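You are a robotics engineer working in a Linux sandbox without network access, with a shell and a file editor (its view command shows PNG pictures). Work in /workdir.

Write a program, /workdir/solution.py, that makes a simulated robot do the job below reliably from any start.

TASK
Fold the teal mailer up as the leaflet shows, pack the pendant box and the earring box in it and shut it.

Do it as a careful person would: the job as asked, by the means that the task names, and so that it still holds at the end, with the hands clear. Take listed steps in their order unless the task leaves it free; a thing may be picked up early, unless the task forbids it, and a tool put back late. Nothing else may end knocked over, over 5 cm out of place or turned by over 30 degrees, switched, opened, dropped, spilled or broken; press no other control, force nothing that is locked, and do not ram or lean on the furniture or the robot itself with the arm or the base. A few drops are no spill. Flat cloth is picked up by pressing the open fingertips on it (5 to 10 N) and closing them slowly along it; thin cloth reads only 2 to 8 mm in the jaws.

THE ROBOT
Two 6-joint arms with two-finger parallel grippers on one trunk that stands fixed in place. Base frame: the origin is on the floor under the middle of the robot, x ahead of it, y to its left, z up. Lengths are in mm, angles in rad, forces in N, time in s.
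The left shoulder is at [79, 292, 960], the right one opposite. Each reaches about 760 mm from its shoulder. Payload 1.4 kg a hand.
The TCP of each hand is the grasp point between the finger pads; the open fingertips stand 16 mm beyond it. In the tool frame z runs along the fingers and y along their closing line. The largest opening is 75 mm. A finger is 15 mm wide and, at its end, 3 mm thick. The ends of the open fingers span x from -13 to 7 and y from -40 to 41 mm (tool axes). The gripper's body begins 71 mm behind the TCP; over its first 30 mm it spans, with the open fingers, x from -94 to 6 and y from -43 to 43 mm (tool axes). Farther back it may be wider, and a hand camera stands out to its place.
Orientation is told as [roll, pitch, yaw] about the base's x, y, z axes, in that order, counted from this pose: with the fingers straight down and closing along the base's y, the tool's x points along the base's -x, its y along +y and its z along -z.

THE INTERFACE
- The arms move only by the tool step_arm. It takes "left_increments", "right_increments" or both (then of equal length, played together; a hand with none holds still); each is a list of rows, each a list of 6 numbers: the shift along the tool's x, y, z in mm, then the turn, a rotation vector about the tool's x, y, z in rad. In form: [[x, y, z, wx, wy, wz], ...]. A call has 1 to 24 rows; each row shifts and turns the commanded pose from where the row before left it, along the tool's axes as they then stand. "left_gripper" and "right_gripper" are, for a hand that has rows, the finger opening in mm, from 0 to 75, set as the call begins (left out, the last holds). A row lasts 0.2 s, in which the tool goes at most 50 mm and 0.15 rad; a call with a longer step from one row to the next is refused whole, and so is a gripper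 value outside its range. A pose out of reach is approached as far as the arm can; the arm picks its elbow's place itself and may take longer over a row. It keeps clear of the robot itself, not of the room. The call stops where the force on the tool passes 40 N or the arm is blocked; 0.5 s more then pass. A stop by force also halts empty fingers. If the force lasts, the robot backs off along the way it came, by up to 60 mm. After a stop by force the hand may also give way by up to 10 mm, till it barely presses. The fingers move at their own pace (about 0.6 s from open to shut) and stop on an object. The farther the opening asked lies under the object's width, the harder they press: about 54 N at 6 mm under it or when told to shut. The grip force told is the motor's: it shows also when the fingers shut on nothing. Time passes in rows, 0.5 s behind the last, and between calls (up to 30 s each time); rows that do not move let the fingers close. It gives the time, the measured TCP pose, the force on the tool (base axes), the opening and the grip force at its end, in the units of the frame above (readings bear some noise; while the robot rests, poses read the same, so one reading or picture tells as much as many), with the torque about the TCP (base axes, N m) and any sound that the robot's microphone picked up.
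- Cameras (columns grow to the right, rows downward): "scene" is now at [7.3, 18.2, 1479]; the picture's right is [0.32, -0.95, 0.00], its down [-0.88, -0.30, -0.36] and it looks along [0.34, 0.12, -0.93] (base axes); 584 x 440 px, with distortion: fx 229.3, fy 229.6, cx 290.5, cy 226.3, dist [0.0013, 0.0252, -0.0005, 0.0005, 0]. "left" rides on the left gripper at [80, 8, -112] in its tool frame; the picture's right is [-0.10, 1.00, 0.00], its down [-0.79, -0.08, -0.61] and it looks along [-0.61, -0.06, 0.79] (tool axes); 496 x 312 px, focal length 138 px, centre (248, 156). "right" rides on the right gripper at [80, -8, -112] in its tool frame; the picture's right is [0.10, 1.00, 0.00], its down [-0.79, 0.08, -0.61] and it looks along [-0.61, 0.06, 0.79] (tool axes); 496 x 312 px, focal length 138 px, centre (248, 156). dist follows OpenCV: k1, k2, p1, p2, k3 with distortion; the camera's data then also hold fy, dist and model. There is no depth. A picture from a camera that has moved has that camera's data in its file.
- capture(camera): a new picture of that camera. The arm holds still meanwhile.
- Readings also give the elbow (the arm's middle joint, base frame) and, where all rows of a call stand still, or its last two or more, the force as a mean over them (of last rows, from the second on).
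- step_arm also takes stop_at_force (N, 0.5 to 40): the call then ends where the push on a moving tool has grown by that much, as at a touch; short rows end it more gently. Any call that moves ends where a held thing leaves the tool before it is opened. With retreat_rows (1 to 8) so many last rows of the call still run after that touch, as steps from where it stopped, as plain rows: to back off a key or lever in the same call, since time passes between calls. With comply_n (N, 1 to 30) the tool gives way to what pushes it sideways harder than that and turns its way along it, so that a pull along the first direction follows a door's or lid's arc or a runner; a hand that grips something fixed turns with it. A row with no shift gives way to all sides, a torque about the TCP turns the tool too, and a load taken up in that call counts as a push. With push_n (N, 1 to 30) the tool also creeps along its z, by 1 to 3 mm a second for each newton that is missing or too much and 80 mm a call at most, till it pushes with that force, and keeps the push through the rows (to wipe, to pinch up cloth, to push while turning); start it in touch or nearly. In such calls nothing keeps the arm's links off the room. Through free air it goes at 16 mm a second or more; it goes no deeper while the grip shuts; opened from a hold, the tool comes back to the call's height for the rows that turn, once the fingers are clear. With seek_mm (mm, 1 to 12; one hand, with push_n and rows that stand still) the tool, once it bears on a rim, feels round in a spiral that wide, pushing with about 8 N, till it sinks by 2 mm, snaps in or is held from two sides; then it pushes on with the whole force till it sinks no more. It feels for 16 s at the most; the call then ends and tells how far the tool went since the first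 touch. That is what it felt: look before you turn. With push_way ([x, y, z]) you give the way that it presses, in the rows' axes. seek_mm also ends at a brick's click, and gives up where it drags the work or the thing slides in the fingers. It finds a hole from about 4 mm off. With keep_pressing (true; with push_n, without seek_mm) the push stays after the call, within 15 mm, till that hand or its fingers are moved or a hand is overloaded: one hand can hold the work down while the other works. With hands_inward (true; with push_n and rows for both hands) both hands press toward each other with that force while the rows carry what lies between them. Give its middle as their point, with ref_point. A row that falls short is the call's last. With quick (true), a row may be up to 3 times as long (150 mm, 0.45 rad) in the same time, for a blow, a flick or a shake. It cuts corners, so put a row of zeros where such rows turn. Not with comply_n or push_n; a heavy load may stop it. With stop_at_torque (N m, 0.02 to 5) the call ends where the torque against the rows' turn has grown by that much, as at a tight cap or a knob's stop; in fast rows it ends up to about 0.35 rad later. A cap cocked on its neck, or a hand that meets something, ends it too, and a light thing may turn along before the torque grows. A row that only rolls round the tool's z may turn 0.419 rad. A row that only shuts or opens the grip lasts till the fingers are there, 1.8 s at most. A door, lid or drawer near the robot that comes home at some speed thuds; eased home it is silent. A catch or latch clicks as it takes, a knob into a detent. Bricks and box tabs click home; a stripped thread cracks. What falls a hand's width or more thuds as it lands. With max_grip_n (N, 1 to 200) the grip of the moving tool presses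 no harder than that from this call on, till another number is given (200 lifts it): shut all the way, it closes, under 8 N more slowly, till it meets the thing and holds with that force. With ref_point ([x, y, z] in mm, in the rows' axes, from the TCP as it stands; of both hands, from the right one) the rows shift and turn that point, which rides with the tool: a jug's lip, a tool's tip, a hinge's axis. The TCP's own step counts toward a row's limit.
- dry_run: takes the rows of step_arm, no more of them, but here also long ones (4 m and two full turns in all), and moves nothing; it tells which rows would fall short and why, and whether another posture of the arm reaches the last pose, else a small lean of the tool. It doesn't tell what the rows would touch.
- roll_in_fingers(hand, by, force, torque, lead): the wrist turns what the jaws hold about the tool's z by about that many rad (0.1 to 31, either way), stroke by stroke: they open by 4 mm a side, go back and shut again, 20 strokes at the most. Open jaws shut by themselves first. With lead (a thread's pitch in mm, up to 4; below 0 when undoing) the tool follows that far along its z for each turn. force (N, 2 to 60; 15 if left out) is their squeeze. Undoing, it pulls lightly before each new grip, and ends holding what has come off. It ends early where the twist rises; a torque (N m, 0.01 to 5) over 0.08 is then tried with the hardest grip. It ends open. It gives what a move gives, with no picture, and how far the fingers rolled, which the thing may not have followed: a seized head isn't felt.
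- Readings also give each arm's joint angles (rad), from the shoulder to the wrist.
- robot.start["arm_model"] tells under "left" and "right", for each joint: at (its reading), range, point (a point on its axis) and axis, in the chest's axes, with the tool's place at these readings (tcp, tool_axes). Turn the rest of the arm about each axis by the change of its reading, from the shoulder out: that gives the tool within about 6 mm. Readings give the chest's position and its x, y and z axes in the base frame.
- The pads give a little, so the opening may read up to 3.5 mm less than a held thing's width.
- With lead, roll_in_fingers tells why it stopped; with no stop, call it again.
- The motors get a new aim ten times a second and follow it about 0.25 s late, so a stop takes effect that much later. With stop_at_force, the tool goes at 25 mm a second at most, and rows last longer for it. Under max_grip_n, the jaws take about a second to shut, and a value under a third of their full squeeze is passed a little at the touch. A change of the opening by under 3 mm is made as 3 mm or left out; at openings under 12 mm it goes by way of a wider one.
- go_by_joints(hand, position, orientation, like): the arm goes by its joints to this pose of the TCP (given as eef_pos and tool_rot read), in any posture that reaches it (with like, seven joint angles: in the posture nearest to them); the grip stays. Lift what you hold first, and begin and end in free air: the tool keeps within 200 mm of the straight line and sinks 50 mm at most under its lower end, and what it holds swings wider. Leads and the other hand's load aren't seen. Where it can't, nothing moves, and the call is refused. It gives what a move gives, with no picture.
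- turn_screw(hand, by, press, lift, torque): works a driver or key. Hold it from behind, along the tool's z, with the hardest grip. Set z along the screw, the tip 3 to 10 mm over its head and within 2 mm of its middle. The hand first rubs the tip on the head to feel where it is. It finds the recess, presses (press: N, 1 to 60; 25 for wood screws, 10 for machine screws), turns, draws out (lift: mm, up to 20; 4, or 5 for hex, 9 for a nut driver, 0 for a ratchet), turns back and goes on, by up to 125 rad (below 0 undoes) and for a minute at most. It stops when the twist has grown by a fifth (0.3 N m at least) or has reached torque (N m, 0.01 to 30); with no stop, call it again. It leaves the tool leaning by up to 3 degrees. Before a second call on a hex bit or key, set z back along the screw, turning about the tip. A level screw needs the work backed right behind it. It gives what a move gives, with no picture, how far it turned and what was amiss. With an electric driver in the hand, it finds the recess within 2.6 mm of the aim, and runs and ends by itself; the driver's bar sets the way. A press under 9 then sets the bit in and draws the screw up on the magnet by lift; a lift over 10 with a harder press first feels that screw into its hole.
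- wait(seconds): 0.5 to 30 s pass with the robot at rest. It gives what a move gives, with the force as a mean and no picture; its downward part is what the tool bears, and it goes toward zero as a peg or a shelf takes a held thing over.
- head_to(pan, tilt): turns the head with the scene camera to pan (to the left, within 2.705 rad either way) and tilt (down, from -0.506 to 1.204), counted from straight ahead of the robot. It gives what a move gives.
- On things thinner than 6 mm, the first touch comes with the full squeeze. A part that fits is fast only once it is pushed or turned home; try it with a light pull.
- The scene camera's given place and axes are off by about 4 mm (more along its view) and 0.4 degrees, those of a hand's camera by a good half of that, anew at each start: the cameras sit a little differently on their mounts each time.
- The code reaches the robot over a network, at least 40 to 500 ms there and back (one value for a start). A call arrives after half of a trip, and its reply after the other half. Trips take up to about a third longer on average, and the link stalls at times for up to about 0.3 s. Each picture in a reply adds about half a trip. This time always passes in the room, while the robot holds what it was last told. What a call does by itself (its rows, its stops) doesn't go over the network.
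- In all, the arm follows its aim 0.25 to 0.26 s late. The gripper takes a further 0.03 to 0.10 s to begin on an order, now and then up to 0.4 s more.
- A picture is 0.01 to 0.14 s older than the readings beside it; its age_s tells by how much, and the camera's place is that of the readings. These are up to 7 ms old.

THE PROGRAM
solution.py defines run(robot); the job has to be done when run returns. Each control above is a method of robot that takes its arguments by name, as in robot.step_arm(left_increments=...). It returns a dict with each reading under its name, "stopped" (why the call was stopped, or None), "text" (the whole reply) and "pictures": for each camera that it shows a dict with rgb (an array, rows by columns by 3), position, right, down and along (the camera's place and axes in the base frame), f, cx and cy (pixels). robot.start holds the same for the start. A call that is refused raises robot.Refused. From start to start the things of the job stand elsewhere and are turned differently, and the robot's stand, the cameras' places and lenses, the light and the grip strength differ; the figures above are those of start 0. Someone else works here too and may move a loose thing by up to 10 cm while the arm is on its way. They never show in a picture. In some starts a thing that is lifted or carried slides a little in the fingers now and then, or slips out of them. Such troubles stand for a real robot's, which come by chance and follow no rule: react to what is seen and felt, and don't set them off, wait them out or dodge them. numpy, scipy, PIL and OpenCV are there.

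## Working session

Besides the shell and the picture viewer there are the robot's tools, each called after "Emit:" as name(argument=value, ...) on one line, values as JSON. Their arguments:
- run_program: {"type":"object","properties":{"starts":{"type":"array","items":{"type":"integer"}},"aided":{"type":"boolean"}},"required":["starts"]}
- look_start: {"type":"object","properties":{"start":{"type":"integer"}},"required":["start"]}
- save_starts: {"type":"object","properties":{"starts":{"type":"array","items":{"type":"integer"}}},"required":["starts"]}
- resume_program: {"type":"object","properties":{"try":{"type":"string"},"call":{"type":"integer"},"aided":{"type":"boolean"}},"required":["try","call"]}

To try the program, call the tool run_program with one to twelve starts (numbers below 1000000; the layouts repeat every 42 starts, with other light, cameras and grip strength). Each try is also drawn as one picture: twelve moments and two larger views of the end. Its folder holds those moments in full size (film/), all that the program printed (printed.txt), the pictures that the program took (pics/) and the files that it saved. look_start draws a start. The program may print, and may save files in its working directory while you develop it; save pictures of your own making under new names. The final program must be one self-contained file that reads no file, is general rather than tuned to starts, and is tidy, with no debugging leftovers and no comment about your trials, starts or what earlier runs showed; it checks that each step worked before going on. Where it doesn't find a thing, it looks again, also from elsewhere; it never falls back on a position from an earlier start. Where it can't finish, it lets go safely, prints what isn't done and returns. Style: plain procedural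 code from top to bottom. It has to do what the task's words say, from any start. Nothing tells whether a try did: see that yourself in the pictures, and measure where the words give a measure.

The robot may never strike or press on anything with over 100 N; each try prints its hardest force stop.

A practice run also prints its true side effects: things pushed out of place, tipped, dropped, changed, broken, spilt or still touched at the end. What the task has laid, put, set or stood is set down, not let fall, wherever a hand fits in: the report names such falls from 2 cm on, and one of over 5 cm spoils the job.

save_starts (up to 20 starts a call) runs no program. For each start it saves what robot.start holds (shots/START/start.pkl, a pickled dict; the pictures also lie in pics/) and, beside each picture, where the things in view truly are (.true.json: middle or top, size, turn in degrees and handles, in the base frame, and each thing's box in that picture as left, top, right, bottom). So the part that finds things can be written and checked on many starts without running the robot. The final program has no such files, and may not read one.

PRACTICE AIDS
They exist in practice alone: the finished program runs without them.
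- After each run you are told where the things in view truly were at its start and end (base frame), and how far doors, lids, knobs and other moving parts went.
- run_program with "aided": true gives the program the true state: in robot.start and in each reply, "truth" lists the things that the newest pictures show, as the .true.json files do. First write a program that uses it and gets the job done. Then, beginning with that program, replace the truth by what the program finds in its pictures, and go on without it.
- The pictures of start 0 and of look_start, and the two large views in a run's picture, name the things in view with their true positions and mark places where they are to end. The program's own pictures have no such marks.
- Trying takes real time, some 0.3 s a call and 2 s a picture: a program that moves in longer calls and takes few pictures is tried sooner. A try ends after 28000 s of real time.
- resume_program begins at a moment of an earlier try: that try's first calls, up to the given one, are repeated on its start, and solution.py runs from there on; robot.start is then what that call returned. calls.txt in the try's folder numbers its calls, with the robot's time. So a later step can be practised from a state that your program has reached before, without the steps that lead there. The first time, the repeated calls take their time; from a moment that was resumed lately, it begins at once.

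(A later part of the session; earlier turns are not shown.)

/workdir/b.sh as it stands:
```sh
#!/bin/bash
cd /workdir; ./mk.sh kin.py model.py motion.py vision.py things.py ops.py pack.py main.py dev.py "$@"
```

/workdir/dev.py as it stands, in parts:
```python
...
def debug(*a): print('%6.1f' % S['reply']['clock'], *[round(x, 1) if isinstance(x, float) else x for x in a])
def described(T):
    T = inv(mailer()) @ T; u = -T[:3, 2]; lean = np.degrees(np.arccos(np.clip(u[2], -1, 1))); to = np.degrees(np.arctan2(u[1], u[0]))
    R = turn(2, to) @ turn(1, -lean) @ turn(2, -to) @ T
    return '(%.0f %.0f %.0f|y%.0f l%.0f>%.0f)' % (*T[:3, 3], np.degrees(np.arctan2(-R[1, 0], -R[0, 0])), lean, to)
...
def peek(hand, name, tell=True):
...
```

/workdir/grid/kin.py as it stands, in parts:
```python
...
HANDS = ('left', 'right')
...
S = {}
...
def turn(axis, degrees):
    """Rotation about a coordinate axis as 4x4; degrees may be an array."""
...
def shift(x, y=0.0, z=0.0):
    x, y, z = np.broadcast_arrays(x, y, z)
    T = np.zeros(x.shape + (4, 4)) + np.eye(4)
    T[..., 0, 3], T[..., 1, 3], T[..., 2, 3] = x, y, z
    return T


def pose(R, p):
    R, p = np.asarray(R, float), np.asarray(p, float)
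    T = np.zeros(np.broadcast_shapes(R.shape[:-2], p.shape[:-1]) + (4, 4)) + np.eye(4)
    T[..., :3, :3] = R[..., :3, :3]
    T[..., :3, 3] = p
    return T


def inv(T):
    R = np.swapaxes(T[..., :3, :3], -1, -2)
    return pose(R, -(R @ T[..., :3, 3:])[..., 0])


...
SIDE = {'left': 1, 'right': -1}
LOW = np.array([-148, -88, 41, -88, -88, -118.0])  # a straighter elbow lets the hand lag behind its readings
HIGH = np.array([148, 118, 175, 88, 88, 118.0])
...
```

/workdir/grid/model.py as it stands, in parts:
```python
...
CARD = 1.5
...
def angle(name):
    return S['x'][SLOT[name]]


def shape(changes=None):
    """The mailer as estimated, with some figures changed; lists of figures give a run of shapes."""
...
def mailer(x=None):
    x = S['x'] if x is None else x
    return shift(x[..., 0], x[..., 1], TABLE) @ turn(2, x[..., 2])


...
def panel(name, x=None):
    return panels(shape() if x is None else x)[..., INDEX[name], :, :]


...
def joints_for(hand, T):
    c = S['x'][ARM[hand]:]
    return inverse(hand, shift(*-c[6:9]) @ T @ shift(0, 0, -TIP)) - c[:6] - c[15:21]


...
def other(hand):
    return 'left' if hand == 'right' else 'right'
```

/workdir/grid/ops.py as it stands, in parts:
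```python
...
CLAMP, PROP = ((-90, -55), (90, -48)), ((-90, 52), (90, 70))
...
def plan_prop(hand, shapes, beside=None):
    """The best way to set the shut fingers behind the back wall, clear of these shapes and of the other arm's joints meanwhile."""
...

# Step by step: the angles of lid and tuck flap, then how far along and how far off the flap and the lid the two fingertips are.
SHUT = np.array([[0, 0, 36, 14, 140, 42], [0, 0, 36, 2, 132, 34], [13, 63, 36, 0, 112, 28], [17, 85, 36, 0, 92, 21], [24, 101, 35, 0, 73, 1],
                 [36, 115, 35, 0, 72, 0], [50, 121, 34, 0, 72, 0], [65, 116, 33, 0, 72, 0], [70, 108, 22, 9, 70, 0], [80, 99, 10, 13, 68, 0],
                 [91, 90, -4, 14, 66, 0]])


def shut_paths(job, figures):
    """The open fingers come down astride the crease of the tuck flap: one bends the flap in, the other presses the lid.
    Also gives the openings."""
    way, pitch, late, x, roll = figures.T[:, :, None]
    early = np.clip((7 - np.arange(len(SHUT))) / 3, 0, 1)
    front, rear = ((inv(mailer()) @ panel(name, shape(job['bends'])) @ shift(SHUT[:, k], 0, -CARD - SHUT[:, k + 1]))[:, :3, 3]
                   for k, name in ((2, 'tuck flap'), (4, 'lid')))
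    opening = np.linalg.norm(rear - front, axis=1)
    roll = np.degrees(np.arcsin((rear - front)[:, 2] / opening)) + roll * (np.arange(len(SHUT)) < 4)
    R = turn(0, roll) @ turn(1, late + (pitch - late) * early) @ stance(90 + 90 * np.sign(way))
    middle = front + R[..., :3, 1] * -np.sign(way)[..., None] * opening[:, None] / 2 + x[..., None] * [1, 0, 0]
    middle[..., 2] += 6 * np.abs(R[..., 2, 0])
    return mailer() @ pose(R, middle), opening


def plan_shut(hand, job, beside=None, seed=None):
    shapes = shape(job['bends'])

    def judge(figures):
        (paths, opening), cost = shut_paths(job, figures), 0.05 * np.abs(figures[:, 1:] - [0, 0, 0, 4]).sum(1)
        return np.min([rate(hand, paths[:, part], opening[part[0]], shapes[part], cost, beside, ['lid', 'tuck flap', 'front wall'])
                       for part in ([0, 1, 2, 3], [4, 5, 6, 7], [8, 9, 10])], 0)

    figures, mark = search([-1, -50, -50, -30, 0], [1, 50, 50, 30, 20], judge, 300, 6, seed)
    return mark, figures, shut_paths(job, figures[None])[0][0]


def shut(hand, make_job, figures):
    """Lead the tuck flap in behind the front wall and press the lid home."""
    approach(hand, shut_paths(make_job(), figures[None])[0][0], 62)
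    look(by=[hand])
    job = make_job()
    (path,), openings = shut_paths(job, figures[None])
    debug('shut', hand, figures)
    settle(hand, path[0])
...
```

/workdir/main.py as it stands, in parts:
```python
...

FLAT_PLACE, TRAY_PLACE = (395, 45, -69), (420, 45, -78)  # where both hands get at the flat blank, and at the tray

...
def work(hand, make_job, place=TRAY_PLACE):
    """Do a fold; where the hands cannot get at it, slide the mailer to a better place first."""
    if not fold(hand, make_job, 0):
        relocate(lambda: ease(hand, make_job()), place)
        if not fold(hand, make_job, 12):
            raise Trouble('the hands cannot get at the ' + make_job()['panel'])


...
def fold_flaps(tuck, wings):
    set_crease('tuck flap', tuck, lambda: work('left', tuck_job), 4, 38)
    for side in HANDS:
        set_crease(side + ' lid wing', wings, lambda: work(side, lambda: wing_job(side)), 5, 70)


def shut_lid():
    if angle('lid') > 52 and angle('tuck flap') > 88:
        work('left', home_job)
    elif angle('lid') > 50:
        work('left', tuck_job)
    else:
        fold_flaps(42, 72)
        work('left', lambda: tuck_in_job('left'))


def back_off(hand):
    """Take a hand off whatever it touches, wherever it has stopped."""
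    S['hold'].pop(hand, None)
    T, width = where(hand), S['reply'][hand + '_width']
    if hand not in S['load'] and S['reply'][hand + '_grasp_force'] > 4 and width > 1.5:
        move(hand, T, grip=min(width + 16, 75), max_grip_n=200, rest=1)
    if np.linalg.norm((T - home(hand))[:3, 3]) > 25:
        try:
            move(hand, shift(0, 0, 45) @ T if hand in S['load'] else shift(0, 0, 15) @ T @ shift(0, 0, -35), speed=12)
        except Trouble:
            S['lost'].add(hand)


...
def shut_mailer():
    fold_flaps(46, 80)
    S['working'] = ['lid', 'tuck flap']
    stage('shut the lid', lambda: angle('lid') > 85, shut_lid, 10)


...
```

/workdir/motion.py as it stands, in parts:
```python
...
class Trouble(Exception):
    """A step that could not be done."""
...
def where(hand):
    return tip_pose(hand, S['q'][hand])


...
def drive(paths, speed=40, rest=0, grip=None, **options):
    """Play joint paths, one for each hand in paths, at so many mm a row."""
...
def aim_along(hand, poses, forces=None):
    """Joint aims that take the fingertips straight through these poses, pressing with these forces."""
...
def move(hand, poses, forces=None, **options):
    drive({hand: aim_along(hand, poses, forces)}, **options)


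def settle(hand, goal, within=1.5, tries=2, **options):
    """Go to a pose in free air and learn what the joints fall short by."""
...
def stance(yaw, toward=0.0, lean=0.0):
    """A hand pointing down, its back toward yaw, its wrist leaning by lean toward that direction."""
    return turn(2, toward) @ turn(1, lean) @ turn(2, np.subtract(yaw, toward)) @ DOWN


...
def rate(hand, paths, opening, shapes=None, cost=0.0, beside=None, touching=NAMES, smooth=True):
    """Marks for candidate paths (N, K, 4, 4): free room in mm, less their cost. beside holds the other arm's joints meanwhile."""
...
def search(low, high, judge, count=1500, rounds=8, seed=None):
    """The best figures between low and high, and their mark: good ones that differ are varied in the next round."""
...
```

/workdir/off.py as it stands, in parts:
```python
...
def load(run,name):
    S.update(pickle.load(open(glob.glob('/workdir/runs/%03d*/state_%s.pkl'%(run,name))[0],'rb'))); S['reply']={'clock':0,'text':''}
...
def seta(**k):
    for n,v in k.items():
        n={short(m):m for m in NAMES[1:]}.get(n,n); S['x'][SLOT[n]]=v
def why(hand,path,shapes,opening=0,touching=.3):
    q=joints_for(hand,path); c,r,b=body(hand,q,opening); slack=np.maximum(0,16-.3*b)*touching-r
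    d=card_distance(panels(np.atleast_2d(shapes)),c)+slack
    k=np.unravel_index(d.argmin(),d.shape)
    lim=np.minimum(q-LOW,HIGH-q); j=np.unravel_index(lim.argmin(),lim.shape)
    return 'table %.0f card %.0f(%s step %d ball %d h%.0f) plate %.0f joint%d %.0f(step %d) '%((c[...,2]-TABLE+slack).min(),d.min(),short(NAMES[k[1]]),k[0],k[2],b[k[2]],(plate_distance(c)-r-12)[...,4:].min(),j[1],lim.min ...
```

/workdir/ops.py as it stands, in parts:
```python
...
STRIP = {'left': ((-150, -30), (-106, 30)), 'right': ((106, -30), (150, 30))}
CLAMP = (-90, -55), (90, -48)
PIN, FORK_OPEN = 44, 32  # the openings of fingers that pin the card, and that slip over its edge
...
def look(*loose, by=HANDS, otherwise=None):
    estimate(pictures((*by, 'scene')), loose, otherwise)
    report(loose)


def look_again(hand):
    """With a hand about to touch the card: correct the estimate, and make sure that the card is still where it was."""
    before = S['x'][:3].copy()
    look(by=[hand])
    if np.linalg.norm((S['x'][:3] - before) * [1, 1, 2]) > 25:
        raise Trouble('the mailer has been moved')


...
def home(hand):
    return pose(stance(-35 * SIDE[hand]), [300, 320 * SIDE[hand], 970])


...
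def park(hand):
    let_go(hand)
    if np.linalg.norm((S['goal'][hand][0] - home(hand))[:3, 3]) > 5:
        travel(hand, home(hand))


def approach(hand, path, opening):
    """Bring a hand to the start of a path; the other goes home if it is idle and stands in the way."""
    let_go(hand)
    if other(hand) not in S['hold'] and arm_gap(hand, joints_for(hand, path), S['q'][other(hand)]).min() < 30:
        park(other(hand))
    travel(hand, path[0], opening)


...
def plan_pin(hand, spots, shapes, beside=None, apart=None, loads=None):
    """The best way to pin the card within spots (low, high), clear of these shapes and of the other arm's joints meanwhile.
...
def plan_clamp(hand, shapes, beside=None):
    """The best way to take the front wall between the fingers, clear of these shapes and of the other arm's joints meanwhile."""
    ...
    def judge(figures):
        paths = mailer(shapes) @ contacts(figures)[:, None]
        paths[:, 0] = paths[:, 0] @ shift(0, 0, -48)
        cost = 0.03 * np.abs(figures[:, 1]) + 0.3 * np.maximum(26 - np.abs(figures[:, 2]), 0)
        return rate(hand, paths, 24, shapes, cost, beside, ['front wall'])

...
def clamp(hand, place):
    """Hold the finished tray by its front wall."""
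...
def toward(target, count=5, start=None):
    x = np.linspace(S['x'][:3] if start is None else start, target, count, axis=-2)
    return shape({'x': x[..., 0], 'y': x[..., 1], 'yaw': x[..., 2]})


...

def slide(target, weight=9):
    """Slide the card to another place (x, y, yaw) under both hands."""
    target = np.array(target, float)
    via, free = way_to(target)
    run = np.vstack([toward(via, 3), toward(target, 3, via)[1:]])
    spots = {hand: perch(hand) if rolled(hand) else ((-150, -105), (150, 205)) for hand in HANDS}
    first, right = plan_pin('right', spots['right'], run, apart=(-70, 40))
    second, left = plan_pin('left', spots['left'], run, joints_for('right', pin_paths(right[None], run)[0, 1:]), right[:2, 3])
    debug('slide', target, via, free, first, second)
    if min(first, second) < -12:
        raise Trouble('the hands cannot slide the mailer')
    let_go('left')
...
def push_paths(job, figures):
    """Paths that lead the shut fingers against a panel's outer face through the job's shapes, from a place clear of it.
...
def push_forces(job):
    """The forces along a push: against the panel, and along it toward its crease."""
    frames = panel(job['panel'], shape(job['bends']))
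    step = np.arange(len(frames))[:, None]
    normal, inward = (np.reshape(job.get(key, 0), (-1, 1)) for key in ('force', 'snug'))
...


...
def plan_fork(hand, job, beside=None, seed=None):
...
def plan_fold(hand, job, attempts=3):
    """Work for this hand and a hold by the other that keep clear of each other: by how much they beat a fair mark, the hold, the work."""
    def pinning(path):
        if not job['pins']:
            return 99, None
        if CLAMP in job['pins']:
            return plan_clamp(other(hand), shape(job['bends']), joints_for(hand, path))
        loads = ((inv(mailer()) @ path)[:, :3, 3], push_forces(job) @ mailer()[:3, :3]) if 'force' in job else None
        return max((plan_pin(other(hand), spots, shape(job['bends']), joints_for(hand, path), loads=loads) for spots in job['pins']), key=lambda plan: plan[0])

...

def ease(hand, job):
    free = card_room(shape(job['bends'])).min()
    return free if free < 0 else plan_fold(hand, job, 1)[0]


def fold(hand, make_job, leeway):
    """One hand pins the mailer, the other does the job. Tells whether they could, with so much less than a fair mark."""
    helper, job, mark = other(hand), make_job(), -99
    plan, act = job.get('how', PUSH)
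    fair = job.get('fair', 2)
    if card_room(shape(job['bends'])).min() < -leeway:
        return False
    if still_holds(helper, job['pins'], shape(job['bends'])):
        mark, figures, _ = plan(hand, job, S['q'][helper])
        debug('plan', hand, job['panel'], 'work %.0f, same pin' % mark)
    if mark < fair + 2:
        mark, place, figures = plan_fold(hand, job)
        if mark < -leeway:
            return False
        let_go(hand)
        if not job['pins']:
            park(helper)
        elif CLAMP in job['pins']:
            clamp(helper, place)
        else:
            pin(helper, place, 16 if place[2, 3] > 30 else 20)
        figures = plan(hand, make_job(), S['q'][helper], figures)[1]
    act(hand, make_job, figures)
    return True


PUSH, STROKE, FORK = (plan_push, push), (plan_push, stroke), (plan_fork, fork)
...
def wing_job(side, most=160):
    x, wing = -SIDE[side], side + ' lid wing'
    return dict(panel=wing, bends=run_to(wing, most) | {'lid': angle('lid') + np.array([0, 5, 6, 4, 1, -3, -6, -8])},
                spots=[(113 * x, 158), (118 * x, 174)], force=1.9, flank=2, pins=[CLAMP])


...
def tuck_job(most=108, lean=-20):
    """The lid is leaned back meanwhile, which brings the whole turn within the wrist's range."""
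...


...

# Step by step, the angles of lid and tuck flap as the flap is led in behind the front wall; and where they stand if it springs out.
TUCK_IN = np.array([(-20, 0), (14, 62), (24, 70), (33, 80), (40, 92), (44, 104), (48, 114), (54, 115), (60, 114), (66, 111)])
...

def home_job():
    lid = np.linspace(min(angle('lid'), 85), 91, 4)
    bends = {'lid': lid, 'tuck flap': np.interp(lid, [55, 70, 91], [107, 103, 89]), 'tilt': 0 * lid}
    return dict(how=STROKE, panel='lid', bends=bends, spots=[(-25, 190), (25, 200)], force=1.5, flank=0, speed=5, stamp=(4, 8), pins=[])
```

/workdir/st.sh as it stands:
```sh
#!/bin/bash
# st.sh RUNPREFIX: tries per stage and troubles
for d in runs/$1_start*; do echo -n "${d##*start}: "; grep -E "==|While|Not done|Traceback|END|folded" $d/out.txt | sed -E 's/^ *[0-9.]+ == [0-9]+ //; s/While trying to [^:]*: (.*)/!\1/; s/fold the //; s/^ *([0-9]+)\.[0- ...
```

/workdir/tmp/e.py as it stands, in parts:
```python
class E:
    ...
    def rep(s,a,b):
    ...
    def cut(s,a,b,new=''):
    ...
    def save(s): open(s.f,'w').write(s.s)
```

```bash
cd /workdir; for s in 2 3 41; do echo "--- $s"; awk '/== [0-9]+ shut the lid/{n++} n==1' runs/079_start$s/out.txt | sed -E 's/ +/ /g; s/ WRONG.*//; s/\[[^]]*\] \([^)]*\)$//' | cut -c1-130 | head -32; done
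```

```text
--- 2
1000.4 == 575 shut the lid
1000.4 plan left tuck flap work 10, same pin
1007.2 look 79/99
1007.2 fork left [ 0.9 61.4 63.6 32. 50.6] (-50 61 196|y1 l61>179) (-50 42 191|y-21 l68>-165)
1019.0 got (-49 29 170|y-51 l83>-154) (-50 29 172|y-51 l84>-154) [-0.5, 0.9, 3.0] 5.7 3.3
 peek fw 84 l 5 tf 65 at 450,65,742,-76 t0
1021.5 stopped: stopped in row 8 (left hand): the held thing left the tool; the commanded pose is now the measured one [] [-1.1, -
1025.7 look 160/238 bw 90 l -0 tf 32 at 441,71,743,-75 t1
--- 3
1552.8 == 875 shut the lid
1552.8 plan left tuck flap work 14 pin 9
1568.6 look 126/148
1577.2 clamp right (45 -49 43|y179 l43>-0) [-2.7, -2.4, 2.0] 2.5 49.5
1584.4 look 29/39 at 437,47,741,-81 t0 off [-7.6 2.1 1. ]
1584.4 fork left [-1. 29.8 28. 31. 39.4] (-39 60 195|y-179 l30>176) (-39 41 190|y171 l43>-134)
1600.3 got (-38 25 170|y157 l78>-119) (-39 28 171|y157 l78>-119) [0.0, 0.4, 0.0] 5.9 1.8
 peek bw 91 l 8 tf 64 lwt 87 liw 92 rwt 82 riw 97 at 444,48,744,-81 t3
1607.7 look 135/157 l 0 tf 30 at 441,50,743,-81 t1
--- 41
1198.8 == 795 shut the lid
1198.8 plan left tuck flap work 8, same pin
1209.4 look 30/42
1209.4 fork left [-0.9 43. 43.6 31.6 52.7] (-53 59 196|y-178 l43>175) (-53 39 190|y166 l53>-149)
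1221.7 stopped: stopped in row 1 (left hand): the held thing left the tool; the commanded pose is now the measured one [] [-0.2, -
1223.0 got (-53 24 174|y145 l81>-134) (-53 26 171|y145 l81>-134) [-2.3, 2.3, 3.0] 5.4 2.3
 peek bw 90 l 6 tf 61 lwt 89 liw 90 rwt 82 at 449,103,744,-72 t3
1225.3 stopped: stopped in row 7 (left hand): the held thing left the tool; the commanded pose is now the measured one [] [0.9, 0.
1229.5 look 133/214 l 4 tf 42 at 436,112,745,-72 t2 off [-2.6 -8.8 -1.4]
```

```bash
cd /workdir; grep -c shutting runs/07[5-9]*/out.txt runs/080*/out.txt | grep -v ':0'; f=runs/077*/out.txt; grep -A1 -E "shutting|shut (left|right)" $f | sed -E 's/ +/ /g; s/ WRONG.*//' | grep -v '^--' | cut -c1-170 | tail -24;  for s in 20 34; do echo "--- $s"; grep -A1 -E "shutting|shut (left|right)" runs/079_start$s/out.txt | sed -E 's/ +/ /g; s/ WRONG.*//' | grep -v '^--' | cut -c1-170 | head -20; done
```

```text
runs/076_start57/out.txt:10
runs/077_start57/out.txt:10
runs/079_start2/out.txt:30
runs/079_start20/out.txt:20
runs/079_start3/out.txt:20
runs/079_start34/out.txt:20
runs/079_start41/out.txt:10
1043.9 shut right [ 1. 36.7 1.7 5.3 12.2]
1047.7 shutting [0 0] 54.6 (5 59 205|y-175 l39>-18) (6 59 205|y-175 l39>-18) [3.7, 2.6, 1.3] (2 61 40|y70 l72>164)
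 peek l 2
1050.1 shutting [13 63] 60.6 (7 26 188|y-173 l41>-25) (6 24 186|y-173 l41>-25) [2.5, 1.5, 2.9] (2 60 40|y70 l72>164)
 peek l 14 tf 57
1051.6 shutting [17 85] 60.6 (8 17 169|y-175 l40>-23) (6 16 166|y-174 l40>-22) [-1.2, -0.8, 5.6] (0 59 38|y70 l72>164)
 peek l 19 tf 77
1054.4 shutting [ 24 101] 42.9 (8 8 143|y178 l37>5) (6 3 138|y178 l37>8) [-4.0, -1.8, 3.9] (2 59 42|y70 l72>163)
 peek tf 99
1057.1 shutting [ 36 115] 35.1 (8 -12 123|y-178 l28>-25) (6 -7 122|y-177 l28>-26) [-0.5, 0.7, 5.6] (1 58 39|y70 l72>164)
 peek l 39 tf 107 rlw 88
1059.7 shutting [ 50 121] 32.4 (8 -22 103|y-177 l32>-64) (6 -17 105|y-176 l33>-65) [-2.2, 2.3, 3.4] (1 58 38|y70 l72>164)
 peek l 55 tf 112
1062.4 shutting [ 65 116] 33.9 (7 -27 87|y-180 l41>-87) (5 -26 86|y-179 l40>-87) [-1.6, 0.2, 1.6] (2 59 42|y71 l72>163)
 peek l 65
1065.3 shutting [ 70 108] 42.0 (4 -25 89|y180 l20>-84) (5 -33 84|y-180 l18>-84) [-0.2, -2.0, 4.6] (1 64 41|y70 l72>164)
 peek fw 89 l 62 tf 106
1067.1 shutting [80 99] 46.2 (4 -32 78|y-180 l9>-73) (5 -38 76|y-180 l7>-76) [-1.4, -2.9, 1.6] (1 64 41|y70 l72>164)
 peek l 77 tf 100
1068.7 shutting [91 90] 49.2 (5 -37 65|y180 l3>31) (5 -39 66|y180 l3>50) [-2.7, -2.1, 2.4] (1 64 41|y70 l72>164)
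 peek l 92 tf 88 at 434,47,741,-77 t0
--- 20
1982.8 shut right [ 0.2 40.5 0.2 16.5 18.7]
1989.6 shutting [0 0] 51.6 (15 58 209|y-172 l44>-21) (17 59 209|y-173 l44>-21) [4.5, 1.5, 1.2] (1 57 40|y37 l71>156)
 peek l 2
1993.1 shutting [13 63] 60.6 (16 23 194|y-170 l48>-28) (17 21 189|y-170 l47>-28) [2.7, 1.5, 3.9] (2 56 42|y37 l71>156)
 peek bw 91 l 13 tf 52
1995.7 shutting [17 85] 60.6 (15 18 176|y-170 l47>-27) (17 13 170|y-171 l46>-26) [-1.3, -1.1, 5.2] (1 54 42|y38 l71>156)
 peek l 15 tf 78
2000.0 shutting [ 24 101] 42.8 (12 -0 144|y178 l42>7) (17 2 139|y178 l41>7) [-5.1, -2.2, 4.4] (0 54 41|y38 l71>156)
 peek l 35 tf 63 llw 87
2004.0 shutting [ 36 115] 37.2 (13 -25 120|y-178 l30>-18) (17 -8 122|y-177 l30>-25) [-1.6, 1.2, 3.6] (-0 54 40|y38 l71>156)
 peek l 55
2007.8 shutting [ 50 121] 33.2 (15 -34 98|y-176 l30>-60) (17 -18 105|y-176 l33>-64) [-3.0, 0.7, 1.4] (-0 56 40|y38 l71>156)
 peek l 70 at 436,42,742,-71 t0
2011.2 shutting [ 65 116] 33.2 (16 -39 78|y-179 l38>-89) (17 -27 85|y-180 l41>-90) [-4.4, -1.1, 2.9] (-0 57 39|y38 l71>157)
 peek l 82 tf 59 llw 89
2015.4 shutting [ 74 106] 41.2 (13 -41 77|y-180 l18>-85) (17 -35 79|y-180 l19>-89) [-1.1, -2.9, 1.4] (-1 61 38|y37 l71>157)
 peek l 79 tf 45 at 438,44,741,-71 t0
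2018.3 shutting [82 98] 46.2 (12 -40 73|y-180 l8>-79) (17 -39 72|y-180 l8>-89) [-1.7, -2.5, 2.2] (-1 61 38|y37 l70>157)
 peek l 81 tf 40
2020.9 shutting [91 90] 49.2 (12 -40 68|y180 l2>31) (17 -39 66|y180 l2>83) [-4.7, -2.4, 9.8] (-1 61 38|y37 l70>157)
--- 34
1693.7 shut right [ 0.3 38. 2.3 0.8 11.9]
1699.1 shutting [0 0] 54.3 (2 55 205|y-175 l41>-19) (2 53 205|y-175 l41>-19) [4.5, 1.5, 0.8] (21 62 40|y77 l72>167)
1702.2 shutting [13 63] 61.2 (3 24 188|y-173 l42>-25) (2 21 186|y-173 l42>-24) [2.1, 0.9, 3.9] (20 60 40|y77 l72>167)
 peek bw 91 l 14 tf 56
1704.5 shutting [17 85] 58.2 (1 21 172|y-174 l42>-23) (2 13 166|y-174 l41>-21) [-0.2, -0.8, 5.3] (20 58 39|y78 l72>167)
 peek l 25 tf 48 rwt 79
1708.0 shutting [ 24 101] 43.2 (-0 9 142|y179 l39>4) (1 1 138|y178 l38>7) [-3.3, -0.5, 2.9] (21 59 42|y78 l72>167)
 peek l 40 tf 35
1711.6 shutting [ 36 115] 36.3 (1 -15 121|y-177 l29>-24) (1 -9 122|y-177 l29>-26) [0.1, 1.5, 3.6] (21 58 42|y78 l73>167)
 peek l 59
1714.9 shutting [ 50 121] 33.0 (2 -15 108|y-176 l34>-64) (1 -18 105|y-176 l34>-64) [0.5, 1.4, 2.8] (20 56 42|y78 l73>166)
 peek l 66
1717.9 shutting [ 65 116] 36.0 (0 -23 91|y-179 l43>-86) (1 -27 85|y-179 l41>-86) [-0.7, -0.8, 3.1] (20 56 43|y78 l73>166)
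 peek l 81 at 445,43,741,-79 t0
1721.6 shutting [ 74 106] 41.7 (-2 -33 80|y180 l20>-80) (1 -36 78|y-180 l19>-83) [-1.1, -1.0, 3.1] (20 62 42|y77 l73>167)
 peek l 86 tf 34 at 439,43,745,-78 t4
1724.1 shutting [82 98] 46.5 (-2 -33 75|y-180 l10>-71) (1 -39 72|y-180 l9>-74) [-1.6, -1.6, 5.3] (20 62 42|y77 l73>167)
 peek tf 30 at 436,41,743,-80 t2
1726.4 shutting [91 90] 49.2 (-2 -30 70|y-180 l4>-20) (1 -40 65|y180 l3>28) [-0.7, -1.2, 9.8] (20 62 42|y77 l73>167)
 peek tf 22 at 436,41,742,-80 t0
```

```bash
cd /workdir; grep -n "PROP" old/ops_080.py old/main_080.py; awk '/^def plan_prop/,/^def still_holds/' old/ops_080.py | head -50; cat off.py; ./st.sh 079 | cut -c1-250
```

```text
old/ops_080.py:10:CLAMP, PROP = ((-90, -55), (90, -48)), ((-90, 52), (90, 70))
old/ops_080.py:526:HOLDS = {CLAMP: (plan_clamp, clamp), PROP: (plan_prop, prop)}
old/ops_080.py:722:    return dict(how=(plan_shut, shut), panel='tuck flap', bends=bends, pins=[PROP])
def plan_prop(hand, shapes, beside=None):
    """The best way to set the shut fingers behind the back wall, clear of these shapes and of the other arm's joints meanwhile."""
    job = dict(panel='back wall', bends={'tilt': np.zeros(2)})
    shapes = np.vstack([shape(), shapes])
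    beside = None if beside is None else np.vstack([beside[:1], beside])

    def contacts(figures):
        return push_paths(job, np.c_[figures[:, :3], np.zeros((len(figures), 7)), figures[:, 3:]])

    def judge(figures):
        paths, flank = contacts(figures)
        cost = 0.6 * np.maximum(flank.max(1) - 2, 0) + 0.1 * np.abs(figures[:, 3])
        return rate(hand, paths[:, np.minimum(np.arange(len(shapes)), 1)], 0, shapes, cost, beside, ['back wall'])

    figures, mark = search([-180, -180, 0, -55, 75], [180, 180, 80, 55, 98], judge, 1500, 8)
    return mark, inv(mailer()) @ contacts(figures[None])[0][0, 1]


def prop(hand, place):
    """Keep the tray from sliding backward."""
    approach(hand, np.array([mailer() @ shift(0, 14) @ place, mailer() @ place]), 0)
    look_again(hand)
    settle(hand, mailer() @ shift(0, 8) @ place)
    move(hand, mailer() @ shift(0, -2) @ place, speed=5)
    S['hold'][hand] = place
    debug('prop', hand, described(where(hand)))


def still_holds(hand, places, shapes):
"offline planning: from off import *; load(run, name) or fresh(start)"
import os; os.environ['FAKE']='1'
import ops, dev, pickle, glob, builtins, util
from dev import *
import motion, model, vision, pack, things, main
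def load(run,name):
    S.update(pickle.load(open(glob.glob('/workdir/runs/%03d*/state_%s.pkl'%(run,name))[0],'rb'))); S['reply']={'clock':0,'text':''}
def fresh(n=15,things=True):
    class R: start=util.start(n)
    R.start['truth']=list(util.truth(n).values()); begin(R); m=S['true']['teal mailer']; S['x'][:3]=*m['centre'][:2],m['yaw']; true_things()
    if not things: S['things']={}; S['edge']=np.array([1,0,0.])
for m in (ops,motion,vision,pack,things,main): m.debug=lambda *a: None; m.described=described
def seta(**k):
    for n,v in k.items():
        n={short(m):m for m in NAMES[1:]}.get(n,n); S['x'][SLOT[n]]=v
def why(hand,path,shapes,opening=0,touching=.3):
    q=joints_for(hand,path); c,r,b=body(hand,q,opening); slack=np.maximum(0,16-.3*b)*touching-r
    d=card_distance(panels(np.atleast_2d(shapes)),c)+slack
    k=np.unravel_index(d.argmin(),d.shape)
    lim=np.minimum(q-LOW,HIGH-q); j=np.unravel_index(lim.argmin(),lim.shape)
    return 'table %.0f card %.0f(%s step %d ball %d h%.0f) plate %.0f joint%d %.0f(step %d) '%((c[...,2]-TABLE+slack).min(),d.min(),short(NAMES[k[1]]),k[0],k[2],b[k[2]],(plate_distance(c)-r-12)[...,4:].min(),j[1],lim.min(),j[0])+' '.join('%s %.0f'%(n,(box_distance(c,*t)+slack).min()) for n,t in S['things'].items() if n in('board','leaflet'))
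0: fmab sb !a_hand_met_some*3 !a_pose_was_out_*8 NOTDONE T(rcl END119
1: fmab sb*2 riw liw llw*8 NOTDONE END328
11: fmab sb !a_hand_met_some sb*2 riw liw llw*8 NOTDONE END458
2: fmab sb*2 riw liw llw fw*2 bw*2 flw st*2 lbe lfe rbe rfe rlw*2 rrw*2 fb pb !no_room_for_rig pb*2 rlw*2 llw sl*4 !hands_cannot_ge sl*3 !hands_cannot_ge sl Tmifpas END1333
20: fmab sb*2 riw liw llw*2 fw*6 bw*5 flw st*2 lbe*3 lfe rbe rfe rlw*3 !no_free_way_for rlw rrw*2 fb pb*5 !no_room_for_rig pb rlw*3 llw sl*4 !82.190743981098 sl !hands_cannot_ge !a_pose_was_out_*3 NOTDONE END2172
27: fmab sb*2 riw liw llw*7 fw*2 bw*2 flw st*2 lbe*2 lfe rbe*2 rfe rlw*2 !no_free_way_for rlw*2 !a_hand_met_some rlw*3 !a_hand_met_some rlw*2 NOTDONE END1559
29: fmab sb*2 riw liw llw fw*4 bw*3 flw st*2 lbe lfe rbe*3 rfe rlw*3 !a_hand_met_some rlw !no_free_way_for rlw !a_hand_met_some rlw*3 !a_hand_met_some rlw !no_free_way_for NOTDONE END1219
3: fmab sb*2 riw liw llw*2 fw*2 bw*3 flw st*2 lbe lfe rbe rfe rlw*2 !a_pose_was_out_ rlw rrw*2 !no_hand_can_get rrw !no_hand_can_get rrw*2 fb pb*9 !no_room_for_rig pb*2 rlw*3 llw sl*3 !hands_cannot_ge sl*2 !hands_cannot_ge sl*2 !hands_cannot_ge sl !h
34: fmab sb*2 riw*2 liw llw fw*4 bw*2 flw st*2 lbe*2 lfe rbe rfe rlw*2 rrw*2 fb pb*6 !no_room_for_rig pb*4 rlw*3 llw*2 sl*3 !hands_cannot_ge sl !hands_cannot_ge sl !hands_cannot_ge sl !hands_cannot_ge sl*2 !hands_cannot_ge NOTDONE END1903
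39: fmab sb*2 riw liw llw fw*2 !a_hand_met_some fw*2 bw*2 !a_hand_met_some bw flw st*2 lbe*5 NOTDONE END798
41: fmab sb*2 riw liw llw*2 !no_hand_can_get llw !no_hand_can_get llw !no_hand_can_get llw !no_hand_can_get llw !no_hand_can_get llw !no_hand_can_get llw !no_hand_can_get fw*3 bw*2 !no_hand_can_get bw !no_hand_can_get bw !no_hand_can_get bw*3 flw st*
5: fmab sb*2 riw liw llw fw*7 bw*2 flw st*2 lbe lfe rbe rfe rlw*2 !a_hand_met_some rlw*3 !a_hand_met_some rlw*4 NOTDONE END1255
```

```bash
cd /workdir; cp ops.py old/ops_081.py; cp main.py old/main_081.py
cd tmp; cat > ed1.py <<'EOF'
from e import E
o=E('ops.py')
o.rep("CLAMP = (-90, -55), (90, -48)","CLAMP, PROP = ((-90, -55), (90, -48)), ((-90, 52), (90, 70))")
o.rep('''def still_holds(''','''def plan_prop(hand, shapes, beside=None):
    """The best way to set the shut fingers behind the back wall, clear of these shapes and of the other arm's joints meanwhile."""
    job = dict(panel='back wall', bends={'tilt': np.zeros(2)})
    shapes = np.vstack([shape(), shapes])
    beside = None if beside is None else np.vstack([beside[:1], beside])

    def contacts(figures):
        return push_paths(job, np.c_[figures[:, :3], np.zeros((len(figures), 7)), figures[:, 3:]])

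    def judge(figures):
        paths, flank = contacts(figures)
        cost = 0.6 * np.maximum(flank.max(1) - 2, 0) + 0.1 * np.abs(figures[:, 3]) + 0.1 * (102 - figures[:, 4])
        return rate(hand, paths[:, np.minimum(np.arange(len(shapes)), 1)], 0, shapes, cost, beside, ['back wall'])

    figures, mark = search([-180, -180, 0, -55, 75], [180, 180, 80, 55, 102], judge, 1500, 8)
    return mark, inv(mailer()) @ contacts(figures[None])[0][0, 1]


def prop(hand, place):
    """Keep the tray from sliding backward."""
    approach(hand, np.array([mailer() @ shift(0, 14) @ place, mailer() @ place]), 0)
    look_again(hand)
    settle(hand, mailer() @ shift(0, 8) @ place)
    move(hand, mailer() @ shift(0, -2) @ place, speed=5)
    S['hold'][hand] = place
    debug('prop', hand, described(where(hand)))


HOLDS = {CLAMP: (plan_clamp, clamp), PROP: (plan_prop, prop)}


def still_holds(''')
o.cut('''    def pinning(path):''','''def ease(''','''    def holding(path):
        beside = None if path is None else joints_for(hand, path)
        if not job['pins']:
            return 99, None
        if job['pins'][0] in HOLDS:
            return HOLDS[job['pins'][0]][0](other(hand), shape(job['bends']), beside)
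        loads = ((inv(mailer()) @ path)[:, :3, 3], push_forces(job) @ mailer()[:3, :3]) if 'force' in job else None
        return max((plan_pin(other(hand), spots, shape(job['bends']), beside, loads=loads) for spots in job['pins']), key=lambda plan: plan[0])

    plan, fair, found = job.get('how', PUSH)[0], job.get('fair', 2), []
    for attempt in range(attempts):
        hold_first = job['pins'] == [CLAMP] and attempt == 0
        mark, figures, path = (99, None, None) if hold_first else plan(hand, job)
        held, place = holding(path)
        if not hold_first:
            found.append((min(mark, held) - fair, place, figures))
        if hold_first or held < min(mark, 5):
            mark, figures, path = plan(hand, job, joints_for(other(hand), mailer() @ place), figures)
            held, place = holding(path)
            found.append((min(mark, held) - fair, place, figures))
        debug('plan', hand, job['panel'], 'work %.0f pin %.0f' % (mark, held))
        if max(mark for mark, *_ in found) > 0:
            break
    return max(found, key=lambda plan: plan[0])


''')
o.rep('''        elif CLAMP in job['pins']:
            clamp(helper, place)
''','''        elif job['pins'][0] in HOLDS:
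            HOLDS[job['pins'][0]][1](helper, place)
''')
o.rep("cost = 0.03 * np.abs(figures[:, 1]) + 0.3 * np.maximum(26 - np.abs(figures[:, 2]), 0)","cost = 0.03 * np.abs(figures[:, 1]) + 0.3 * np.maximum(26 - np.abs(figures[:, 2]), 0) + 0.02 * (65 + SIDE[hand] * figures[:, 2])")
o.rep("spots=[(113 * x, 158), (118 * x, 174)], force=1.9, flank=2","spots=[(114 * x, 148), (117 * x, 156)], inward=(3 * x, 6), force=1.9, flank=2")
o.cut("# Step by step, the angles of lid and tuck flap as the flap","def home_job(",'''# Step by step: the angles of lid and tuck flap, then how far along and how far off the flap and the lid the two fingertips are.
SHUT = np.array([[0, 55, 42, 14, 125, 24], [0, 55, 42, 2, 115, 20], [14, 66, 42, 0, 100, 14], [21, 85, 42, 0, 84, 7], [24, 103, 41, 0, 72, 0],
                 [36, 116, 38, 0, 72, 0], [50, 122, 36, 0, 72, 0], [65, 116, 33, 0, 72, 0], [74, 106, 20, 9, 70, 0], [82, 98, 9, 13, 68, 0],
                 [91, 90, -4, 14, 66, 0]])
SPRUNG = {'lid': 45, 'tuck flap': 55}


def shut_paths(job, figures):
    """The open fingers come down astride the crease of the tuck flap: one bends the flap in, the other presses the lid.
    Also gives the openings."""
    way, pitch, late, x, roll = figures.T[:, :, None]
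    early = np.clip((7 - np.arange(len(SHUT))) / 3, 0, 1)
    front, rear = ((inv(mailer()) @ panel(name, shape(job['bends'])) @ shift(SHUT[:, k], 0, -CARD - SHUT[:, k + 1]))[:, :3, 3]
                   for k, name in ((2, 'tuck flap'), (4, 'lid')))
    opening = np.linalg.norm(rear - front, axis=1)
    roll = np.degrees(np.arcsin((rear - front)[:, 2] / opening)) + roll * (np.arange(len(SHUT)) < 4)
    R = turn(0, roll) @ turn(1, late + (pitch - late) * early) @ stance(90 + 90 * np.sign(way))
    middle = front + R[..., :3, 1] * -np.sign(way)[..., None] * opening[:, None] / 2 + x[..., None] * [1, 0, 0]
    middle[..., 2] += 6 * np.abs(R[..., 2, 0])
    return mailer() @ pose(R, middle), opening


def plan_shut(hand, job, beside=None, seed=None):
    shapes = shape(job['bends'])

    def judge(figures):
        (paths, opening), cost = shut_paths(job, figures), 0.05 * np.abs(figures[:, 1:] - [0, 0, 0, 4]).sum(1)
        return np.min([rate(hand, paths[:, part], opening[part[0]], shapes[part], cost, beside, ['lid', 'tuck flap', 'front wall'])
                       for part in ([0, 1, 2, 3], [4, 5, 6, 7], [8, 9, 10])], 0)

    figures, mark = search([-1, -50, -50, -30, 0], [1, 50, 50, 30, 20], judge, 300, 6, seed)
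    return mark, figures, shut_paths(job, figures[None])[0][0]


def shut(hand, make_job, figures):
    """Lead the tuck flap in behind the front wall and press the lid home."""
    approach(hand, shut_paths(make_job(), figures[None])[0][0], 58)
    look_again(hand)
    job = make_job()
    (path,), openings = shut_paths(job, figures[None])
    debug('shut', hand, figures)
    settle(hand, path[0])
    along = -panel('lid', shape(job['bends']))[:, :3, 0]
    for T, row, opening, way, bend, press in zip(path[1:], SHUT[1:], openings[1:], along[1:], [0, 0.5, 1.3, 2.2, 2.6, 2.7, 2.2, 0, 0, 0], [0, 0, 0, 0, 1, 1, 1, 4, 4.5, 7]):
        force = bend * way - [0, 0, press]
        drive({hand: aim_along(hand, T, force), other(hand): aim_along(other(hand), S['goal'][other(hand)][0], force * [-0.7, -0.7, 0])}, speed=6, **{hand + '_gripper': float(opening)})
        S['opening'][hand] = opening
        debug('shutting', row[:2], S['reply'][hand + '_width'], described(where(hand)), described(T))
        peek(hand, 'tuck flap')
    move(hand, shift(0, 0, 30) @ path[-1], speed=8)
    S['x'][:22] = shape({'lid': 90, 'tuck flap': 90})
    look(otherwise=SPRUNG)


def shut_job():
    bends = {name: np.r_[np.maximum(SHUT[:7, k], angle(name)), SHUT[7:, k]] for k, name in enumerate(('lid', 'tuck flap'))}
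    bends['tuck flap'][:2] = angle('tuck flap')
    return dict(how=(plan_shut, shut), panel='tuck flap', bends=bends, pins=[PROP])


''')
o.save()
m=E('main.py')
m.cut("def shut_lid():","def back_off(",'''def shut_lid():
    if angle('lid') > 55 and angle('tuck flap') > 88:
        work('left', home_job)
    elif angle('lid') > 25:
        work('left', tuck_job)
    else:
        fold_flaps(42, 72)
        work('right', shut_job)


''')
m.save()
EOF
python3 ed1.py; cd ..; cat tmp/e.py; grep -n "SIDE" kin.py | head -3; cat > tmp/t1.py <<'EOF'
import sys; sys.path.insert(0,'/workdir')
from off import *
import time
S.update(pickle.load(open('/workdir/runs/081_start2/state_532.pkl','rb'))); S['reply']={'clock':0,'text':''}
for place in ((420,45,-78),(445,60,-80),(410,45,-70)):
  S['x'][:3]=place
  for hand,llw,rlw in (('left',0,0),('right',84,0),('right',0,0),('left',0,84)):
    seta(llw=llw,rlw=rlw,tf=54,l=0)
    t=time.time(); job=wing_job(hand)
    out=[]
    for k in range(2):
        m,pl,f=plan_fold(hand,job,1); out.append('%.0f %s'%(m,described(mailer()@pl)))
    print(place,hand,llw,rlw,out,'%.0fs'%(time.time()-t))
  seta(llw=84,rlw=84)
  for hand in HANDS:
    m,pl,f=plan_fold(hand,shut_job(),1); print('  shut',hand,round(m),f,described(mailer()@pl))
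  seta(l=45,tf=50); m,pl,f=plan_fold('left',tuck_job(),1); print('  refork',round(m))
EOF
export OMP_NUM_THREADS=1 OPENBLAS_NUM_THREADS=1; python3 tmp/t1.py
```

```text
class E:
    def __init__(s,f): s.f='/workdir/'+f; s.s=open(s.f).read()
    def rep(s,a,b):
        assert s.s.count(a)>=1, a
        s.s=s.s.replace(a,b,1); return s
    def cut(s,a,b,new=''):
        i=s.s.index(a); j=s.s.index(b,i) if b else len(s.s)
        s.s=s.s[:i]+new+s.s[j:]; return s
    def save(s): open(s.f,'w').write(s.s)
69:SIDE = {'left': 1, 'right': -1}
77:    T = shift(60, 300 * SIDE[hand], 960) @ turn(2, q[..., 0])
91:    wrist = (T @ inv(TOOL))[..., :3, 3] - [60, 300 * SIDE[hand], 960]
(420, 45, -78) left 0 0 ['12 (41 -54 39|y-179 l34>-5)', '12 (47 -54 39|y-179 l33>-6)'] 9s
(420, 45, -78) right 84 0 ['7 (-58 -54 36|y-0 l13>-164)', '2 (-58 -54 36|y-0 l13>-165)'] 9s
(420, 45, -78) right 0 0 ['7 (-58 -54 36|y-0 l13>-165)', '5 (-56 -54 35|y-0 l12>-163)'] 9s
(420, 45, -78) left 0 84 ['-8 (46 -54 40|y-179 l35>-5)', '-9 (46 -54 40|y-179 l36>-5)'] 9s
  shut left -15 [ -0.4 -37.9   0.    0.   10.8] (49 66 50|y69 l79>-4)
  shut right 2 [-0.4 39.7  4.  19.  17.8] (0 61 41|y83 l60>164)
  refork -24
(445, 60, -80) left 0 0 ['8 (42 -54 40|y-179 l37>-5)', '9 (46 -54 39|y-179 l32>-6)'] 10s
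(445, 60, -80) right 84 0 ['7 (-37 -54 37|y-1 l20>-170)', '7 (-37 -54 37|y-1 l22>-171)'] 10s
(445, 60, -80) right 0 0 ['6 (-43 -54 39|y-1 l32>-174)', '7 (-39 -54 37|y-1 l21>-171)'] 10s
(445, 60, -80) left 0 84 ['9 (44 -54 40|y-179 l37>-5)', '9 (42 -54 41|y-179 l39>-4)'] 10s
  shut left -17 [ -0.6 -37.4  -0.6  -0.4  18.5] (52 68 48|y95 l78>-7)
  shut right -3 [-0.3 47.9 23.1 30.  19.8] (-0 61 50|y94 l60>171)
  refork -24
(410, 45, -70) left 0 0 ['11 (41 -54 41|y-179 l39>-5)', '11 (39 -54 41|y-179 l39>-5)'] 9s
(410, 45, -70) right 84 0 ['4 (-57 -54 35|y-0 l6>-146)', '4 (-63 -54 35|y-0 l5>-133)'] 9s
(410, 45, -70) right 0 0 ['4 (-63 -54 35|y-0 l5>-136)', '2 (-62 -54 35|y-0 l7>-147)'] 9s
(410, 45, -70) left 0 84 ['-10 (44 -54 40|y-179 l37>-5)', '-10 (44 -54 41|y-179 l37>-5)'] 9s
  shut left -18 [ -0.4 -34.4  -0.2   0.3   5.4] (51 70 49|y71 l80>-11)
  shut right -25 [-0.1 50.   0.1 -1.1 20. ] (-1 60 42|y66 l74>154)
  refork -23
```

```bash
cd /workdir; cat > tmp/t1.py <<'EOF'
import sys; sys.path.insert(0,'/workdir')
from off import *
import time
S.update(pickle.load(open('/workdir/runs/081_start2/state_532.pkl','rb'))); S['reply']={'clock':0,'text':''}
print(LOW,HIGH)
for place in ((420,45,-78),(445,60,-80),(410,45,-70),(400,20,-80),(400,45,-85),(430,10,-70)):
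  S['x'][:3]=place
  seta(llw=84,rlw=84,tf=54,l=0)
  job=shut_job()
  for hand in ('right',):
    m,f,path=plan_shut(hand,job); sh=shape(job['bends']); q=joints_for(hand,path)
    print(place,hand,round(m),f,why(hand,path[:4],sh[:4],56),'|',why(hand,path[4:8],sh[4:8],42)); print(q[[0,3,5,7,10]].round())
EOF
export OMP_NUM_THREADS=1 OPENBLAS_NUM_THREADS=1; python3 tmp/t1.py
```

```text
[-148.  -88.   41.  -88.  -88. -118.] [148. 118. 175.  88.  88. 118.]
(420, 45, -78) right 6 [-1.  35.7  5.9 20.6 19.8] table 156 card 5(tf step 2 ball 17 h2) plate 202 joint2 5(step 0) leaflet 212 board 175 | table 80 card 3(l step 0 ball 18 h2) plate 84 joint5 6(step 3) leaflet 215 board 141
[[ 24.  53.  46.  71. -34. 102.]
 [ 27.  32.  95.  31. -30. 103.]
 [ 30.  32.  98.  31. -20. 106.]
 [ 44.  24. 123.  -1.  14. 112.]
 [ 36.  47.  75.  62.  -7. 112.]]
(445, 60, -80) right 0 [-0.7 47.1  3.8 30.  20. ] table 146 card 1(tf step 1 ball 41 h28) plate 229 joint2 3(step 0) leaflet 181 board 157 | table 80 card 2(l step 0 ball 42 h28) plate 104 joint5 4(step 3) leaflet 184 board 145
[[ 21.  58.  44.  65. -45. 103.]
 [ 23.  38.  91.  25. -42. 104.]
 [ 27.  37.  93.  28. -27. 106.]
 [ 43.  28. 115.   4.  16. 114.]
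 [ 36.  54.  62.  68.  -5. 113.]]
(410, 45, -70) right -26 [-0.1 48.9 37.2 -9.8 20. ] table 143 card -4(tf step 1 ball 59 h62) plate 198 joint2 -1(step 0) leaflet 199 board 166 | table 79 card -1(l step 2 ball 76 h98) plate 99 joint5 20(step 3) leaflet 199 board 110
[[ 26.  60.  40.  72. -48.  96.]
 [ 27.  40.  90.  30. -46.  97.]
 [ 28.  40.  95.  25. -42.  97.]
 [ 32.  33. 123. -18. -29.  98.]
 [ 30.  48.  87.  45. -37.  99.]]
(400, 20, -80) right 11 [-0.4 25.4 20.7  5.2 20. ] table 156 card 5(tf step 2 ball 17 h2) plate 174 joint5 10(step 3) leaflet 245 board 190 | table 80 card 3(l step 0 ball 18 h2) plate 73 joint5 9(step 3) leaflet 247 board 112
[[ 27.  44.  56.  70. -23. 106.]
 [ 31.  24. 101.  34. -18. 108.]
 [ 32.  26. 106.  28. -17. 109.]
 [ 38.  21. 135. -16.  -2. 109.]
 [ 32.  38.  96.  44. -21. 111.]]
(400, 45, -85) right 11 [ 0.2 47.3  7.8  0.3 17.6] table 156 card 5(tf step 2 ball 14 h2) plate 174 joint2 16(step 0) leaflet 243 board 158 | table 80 card 3(l step 0 ball 13 h2) plate 50 joint2 43(step 0) leaflet 252 board 137
[[ 32.  43.  57.  55. -40. -57.]
 [ 37.  24. 100.  20. -33. -55.]
 [ 43.  28.  98.  24. -18. -54.]
 [ 60.  34. 103.  15.  25. -47.]
 [ 49.  56.  56.  68.  -9. -49.]]
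(430, 10, -70) right -105 [ -0.4  50.   48.8 -20.5  20. ] table 141 card -6(tf step 2 ball 67 h74) plate 214 joint2 -11(step 0) leaflet 186 board 152 | table 63 card -8(l step 3 ball 76 h98) plate 126 joint2 25(step 0) leaflet 186 board 83
[[ 22.  66.  30.  80. -49.  91.]
 [ 23.  42.  86.  35. -49.  91.]
 [ 23.  44.  91.  29. -49.  91.]
 [ 24.  40. 117. -16. -46.  91.]
 [ 23.  53.  86.  45. -49.  92.]]
```

```bash
cd /workdir/tmp; cat > ed1.py <<'EOF'
from e import E
o=E('ops.py')
o.rep("way, pitch, late, x, roll = figures.T[:, :, None]\n    early","way, pitch, late, x, roll, swing = figures.T[:, :, None]\n    early")
o.rep("roll * (np.arange(len(SHUT)) < 4)\n    R = turn(0, roll) @","roll * np.clip((4 - np.arange(len(SHUT))) / 2, 0, 1)\n    R = turn(2, swing * early) @ turn(0, roll) @")
o.rep("figures[:, 1:] - [0, 0, 0, 4]","figures[:, 1:] - [0, 0, 0, 10, 0]")
o.rep("search([-1, -50, -50, -30, 0], [1, 50, 50, 30, 20], judge, 300, 6, seed)","search([-1, -50, -50, -30, 0, -12], [1, 50, 50, 30, 36, 12], judge, 500, 7, seed)")
o.rep('''def slide(target, weight=9):
    """Slide the card to another place (x, y, yaw) under both hands."""
    target = np.array(target, float)
''','''def haul(target):
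    """Draw the finished tray to another place (x, y, yaw) by its front wall."""
    mark, place, hand = max(((*plan_clamp(hand, toward(target)), hand) for hand in HANDS), key=lambda plan: plan[0])
    if mark < -12:
        raise Trouble('no hand can draw the tray')
    park(other(hand))
    clamp(hand, place)
    move(hand, mailer(toward(target)) @ place, speed=10)
    S['x'][:3] = target
    look('x', 'y', 'yaw')


def slide(target, weight=9):
    """Slide the card to another place (x, y, yaw) under both hands."""
    if all(map(rolled, HANDS)):
        return haul(target)
''')
o.save()
m=E('main.py')
m.rep("FLAT_PLACE, TRAY_PLACE = (395, 45, -69), (420, 45, -78)  # where both hands get at the flat blank, and at the tray",
"# Where both hands get at the flat blank, at the tray and at its lid.\nFLAT_PLACE, TRAY_PLACE, LID_PLACE = (395, 45, -69), (420, 45, -78), (405, 35, -82)")
m.rep("work('right', shut_job)","work('right', shut_job, LID_PLACE)")
m.save()
EOF
python3 ed1.py; cd ..; cat > tmp/t1.py <<'EOF'
import sys; sys.path.insert(0,'/workdir')
from off import *
import time
S.update(pickle.load(open('/workdir/runs/081_start2/state_532.pkl','rb'))); S['reply']={'clock':0,'text':''}
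for place in ((420,45,-78),(445,60,-80),(410,45,-70),(405,35,-82)):
  S['x'][:3]=place
  seta(llw=84,rlw=84,tf=54,l=0)
  m,pl,f=plan_fold('right',shut_job(),1); print(place,'shut',round(m),f,described(mailer()@pl))
  seta(l=45,tf=45)
  for most in (92,70):
    job=tuck_job(most); m,f,path=plan_fork('left',job); print('  refork',most,round(m),f,why('left',path,shape(job['bends']),3))
EOF
export OMP_NUM_THREADS=1 OPENBLAS_NUM_THREADS=1; python3 tmp/t1.py
```

```text
(420, 45, -78) shut 9 [-0.9 19.  16.1  1.8 30.8 -2.9] (3 61 43|y71 l77>162)
  refork 92 -15 [-0.3 94.2 75.5 23.7 52.2] table 77 card -1(l step 0 ball 42 h28) plate 57 joint3 1(step 0) leaflet 150 board 292
  refork 70 -17 [-0.4 93.  41.3 22.6 51.3] table 78 card -1(l step 0 ball 42 h28) plate 56 joint3 1(step 0) leaflet 201 board 292
(445, 60, -80) shut 4 [-0.5 24.3 14.5 23.6 33.4 -0.1] (2 61 46|y58 l80>167)
  refork 92 2 [-0.9 87.  65.  34.1 55.4] table 79 card 3(tf step 2 ball 31 h20) plate 63 joint3 3(step 0) leaflet 153 board 310
  refork 70 2 [-0.2 86.6 76.5 33.  54.9] table 79 card 3(tf step 3 ball 32 h20) plate 63 joint3 3(step 0) leaflet 140 board 309
(410, 45, -70) shut 10 [-0.7 18.7  2.8  2.5 32.2 -3.1] (-0 60 36|y82 l61>155)
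  refork 92 -65 [ -0.5 100.4  83.8  20.   45.8] table 76 card -4(l step 5 ball 42 h28) plate 44 joint3 -4(step 0) leaflet 159 board 281
  refork 70 -67 [-0.7 99.8 64.3 20.7 47.9] table 76 card -4(l step 1 ball 42 h28) plate 41 joint3 -4(step 0) leaflet 190 board 282
(405, 35, -82) shut 8 [ 0.4 25.4  6.7 -0.4 33.2 -2.4] (-1 61 38|y73 l74>165)
  refork 92 -14 [-0.  92.1 73.4 22.9 51.2] table 78 card -1(l step 0 ball 42 h28) plate 50 joint3 1(step 0) leaflet 156 board 284
  refork 70 -13 [-0.9 92.9 75.7 24.1 52.8] table 78 card -0(l step 0 ball 42 h28) plate 51 joint3 1(step 0) leaflet 157 board 286
```

```bash
cd /workdir; sed -i "s/shut_lid, 10)/shut_lid, 4)/" main.py; ./b.sh state.py; python3 -c "import solution"
```

```text
(no output)
```

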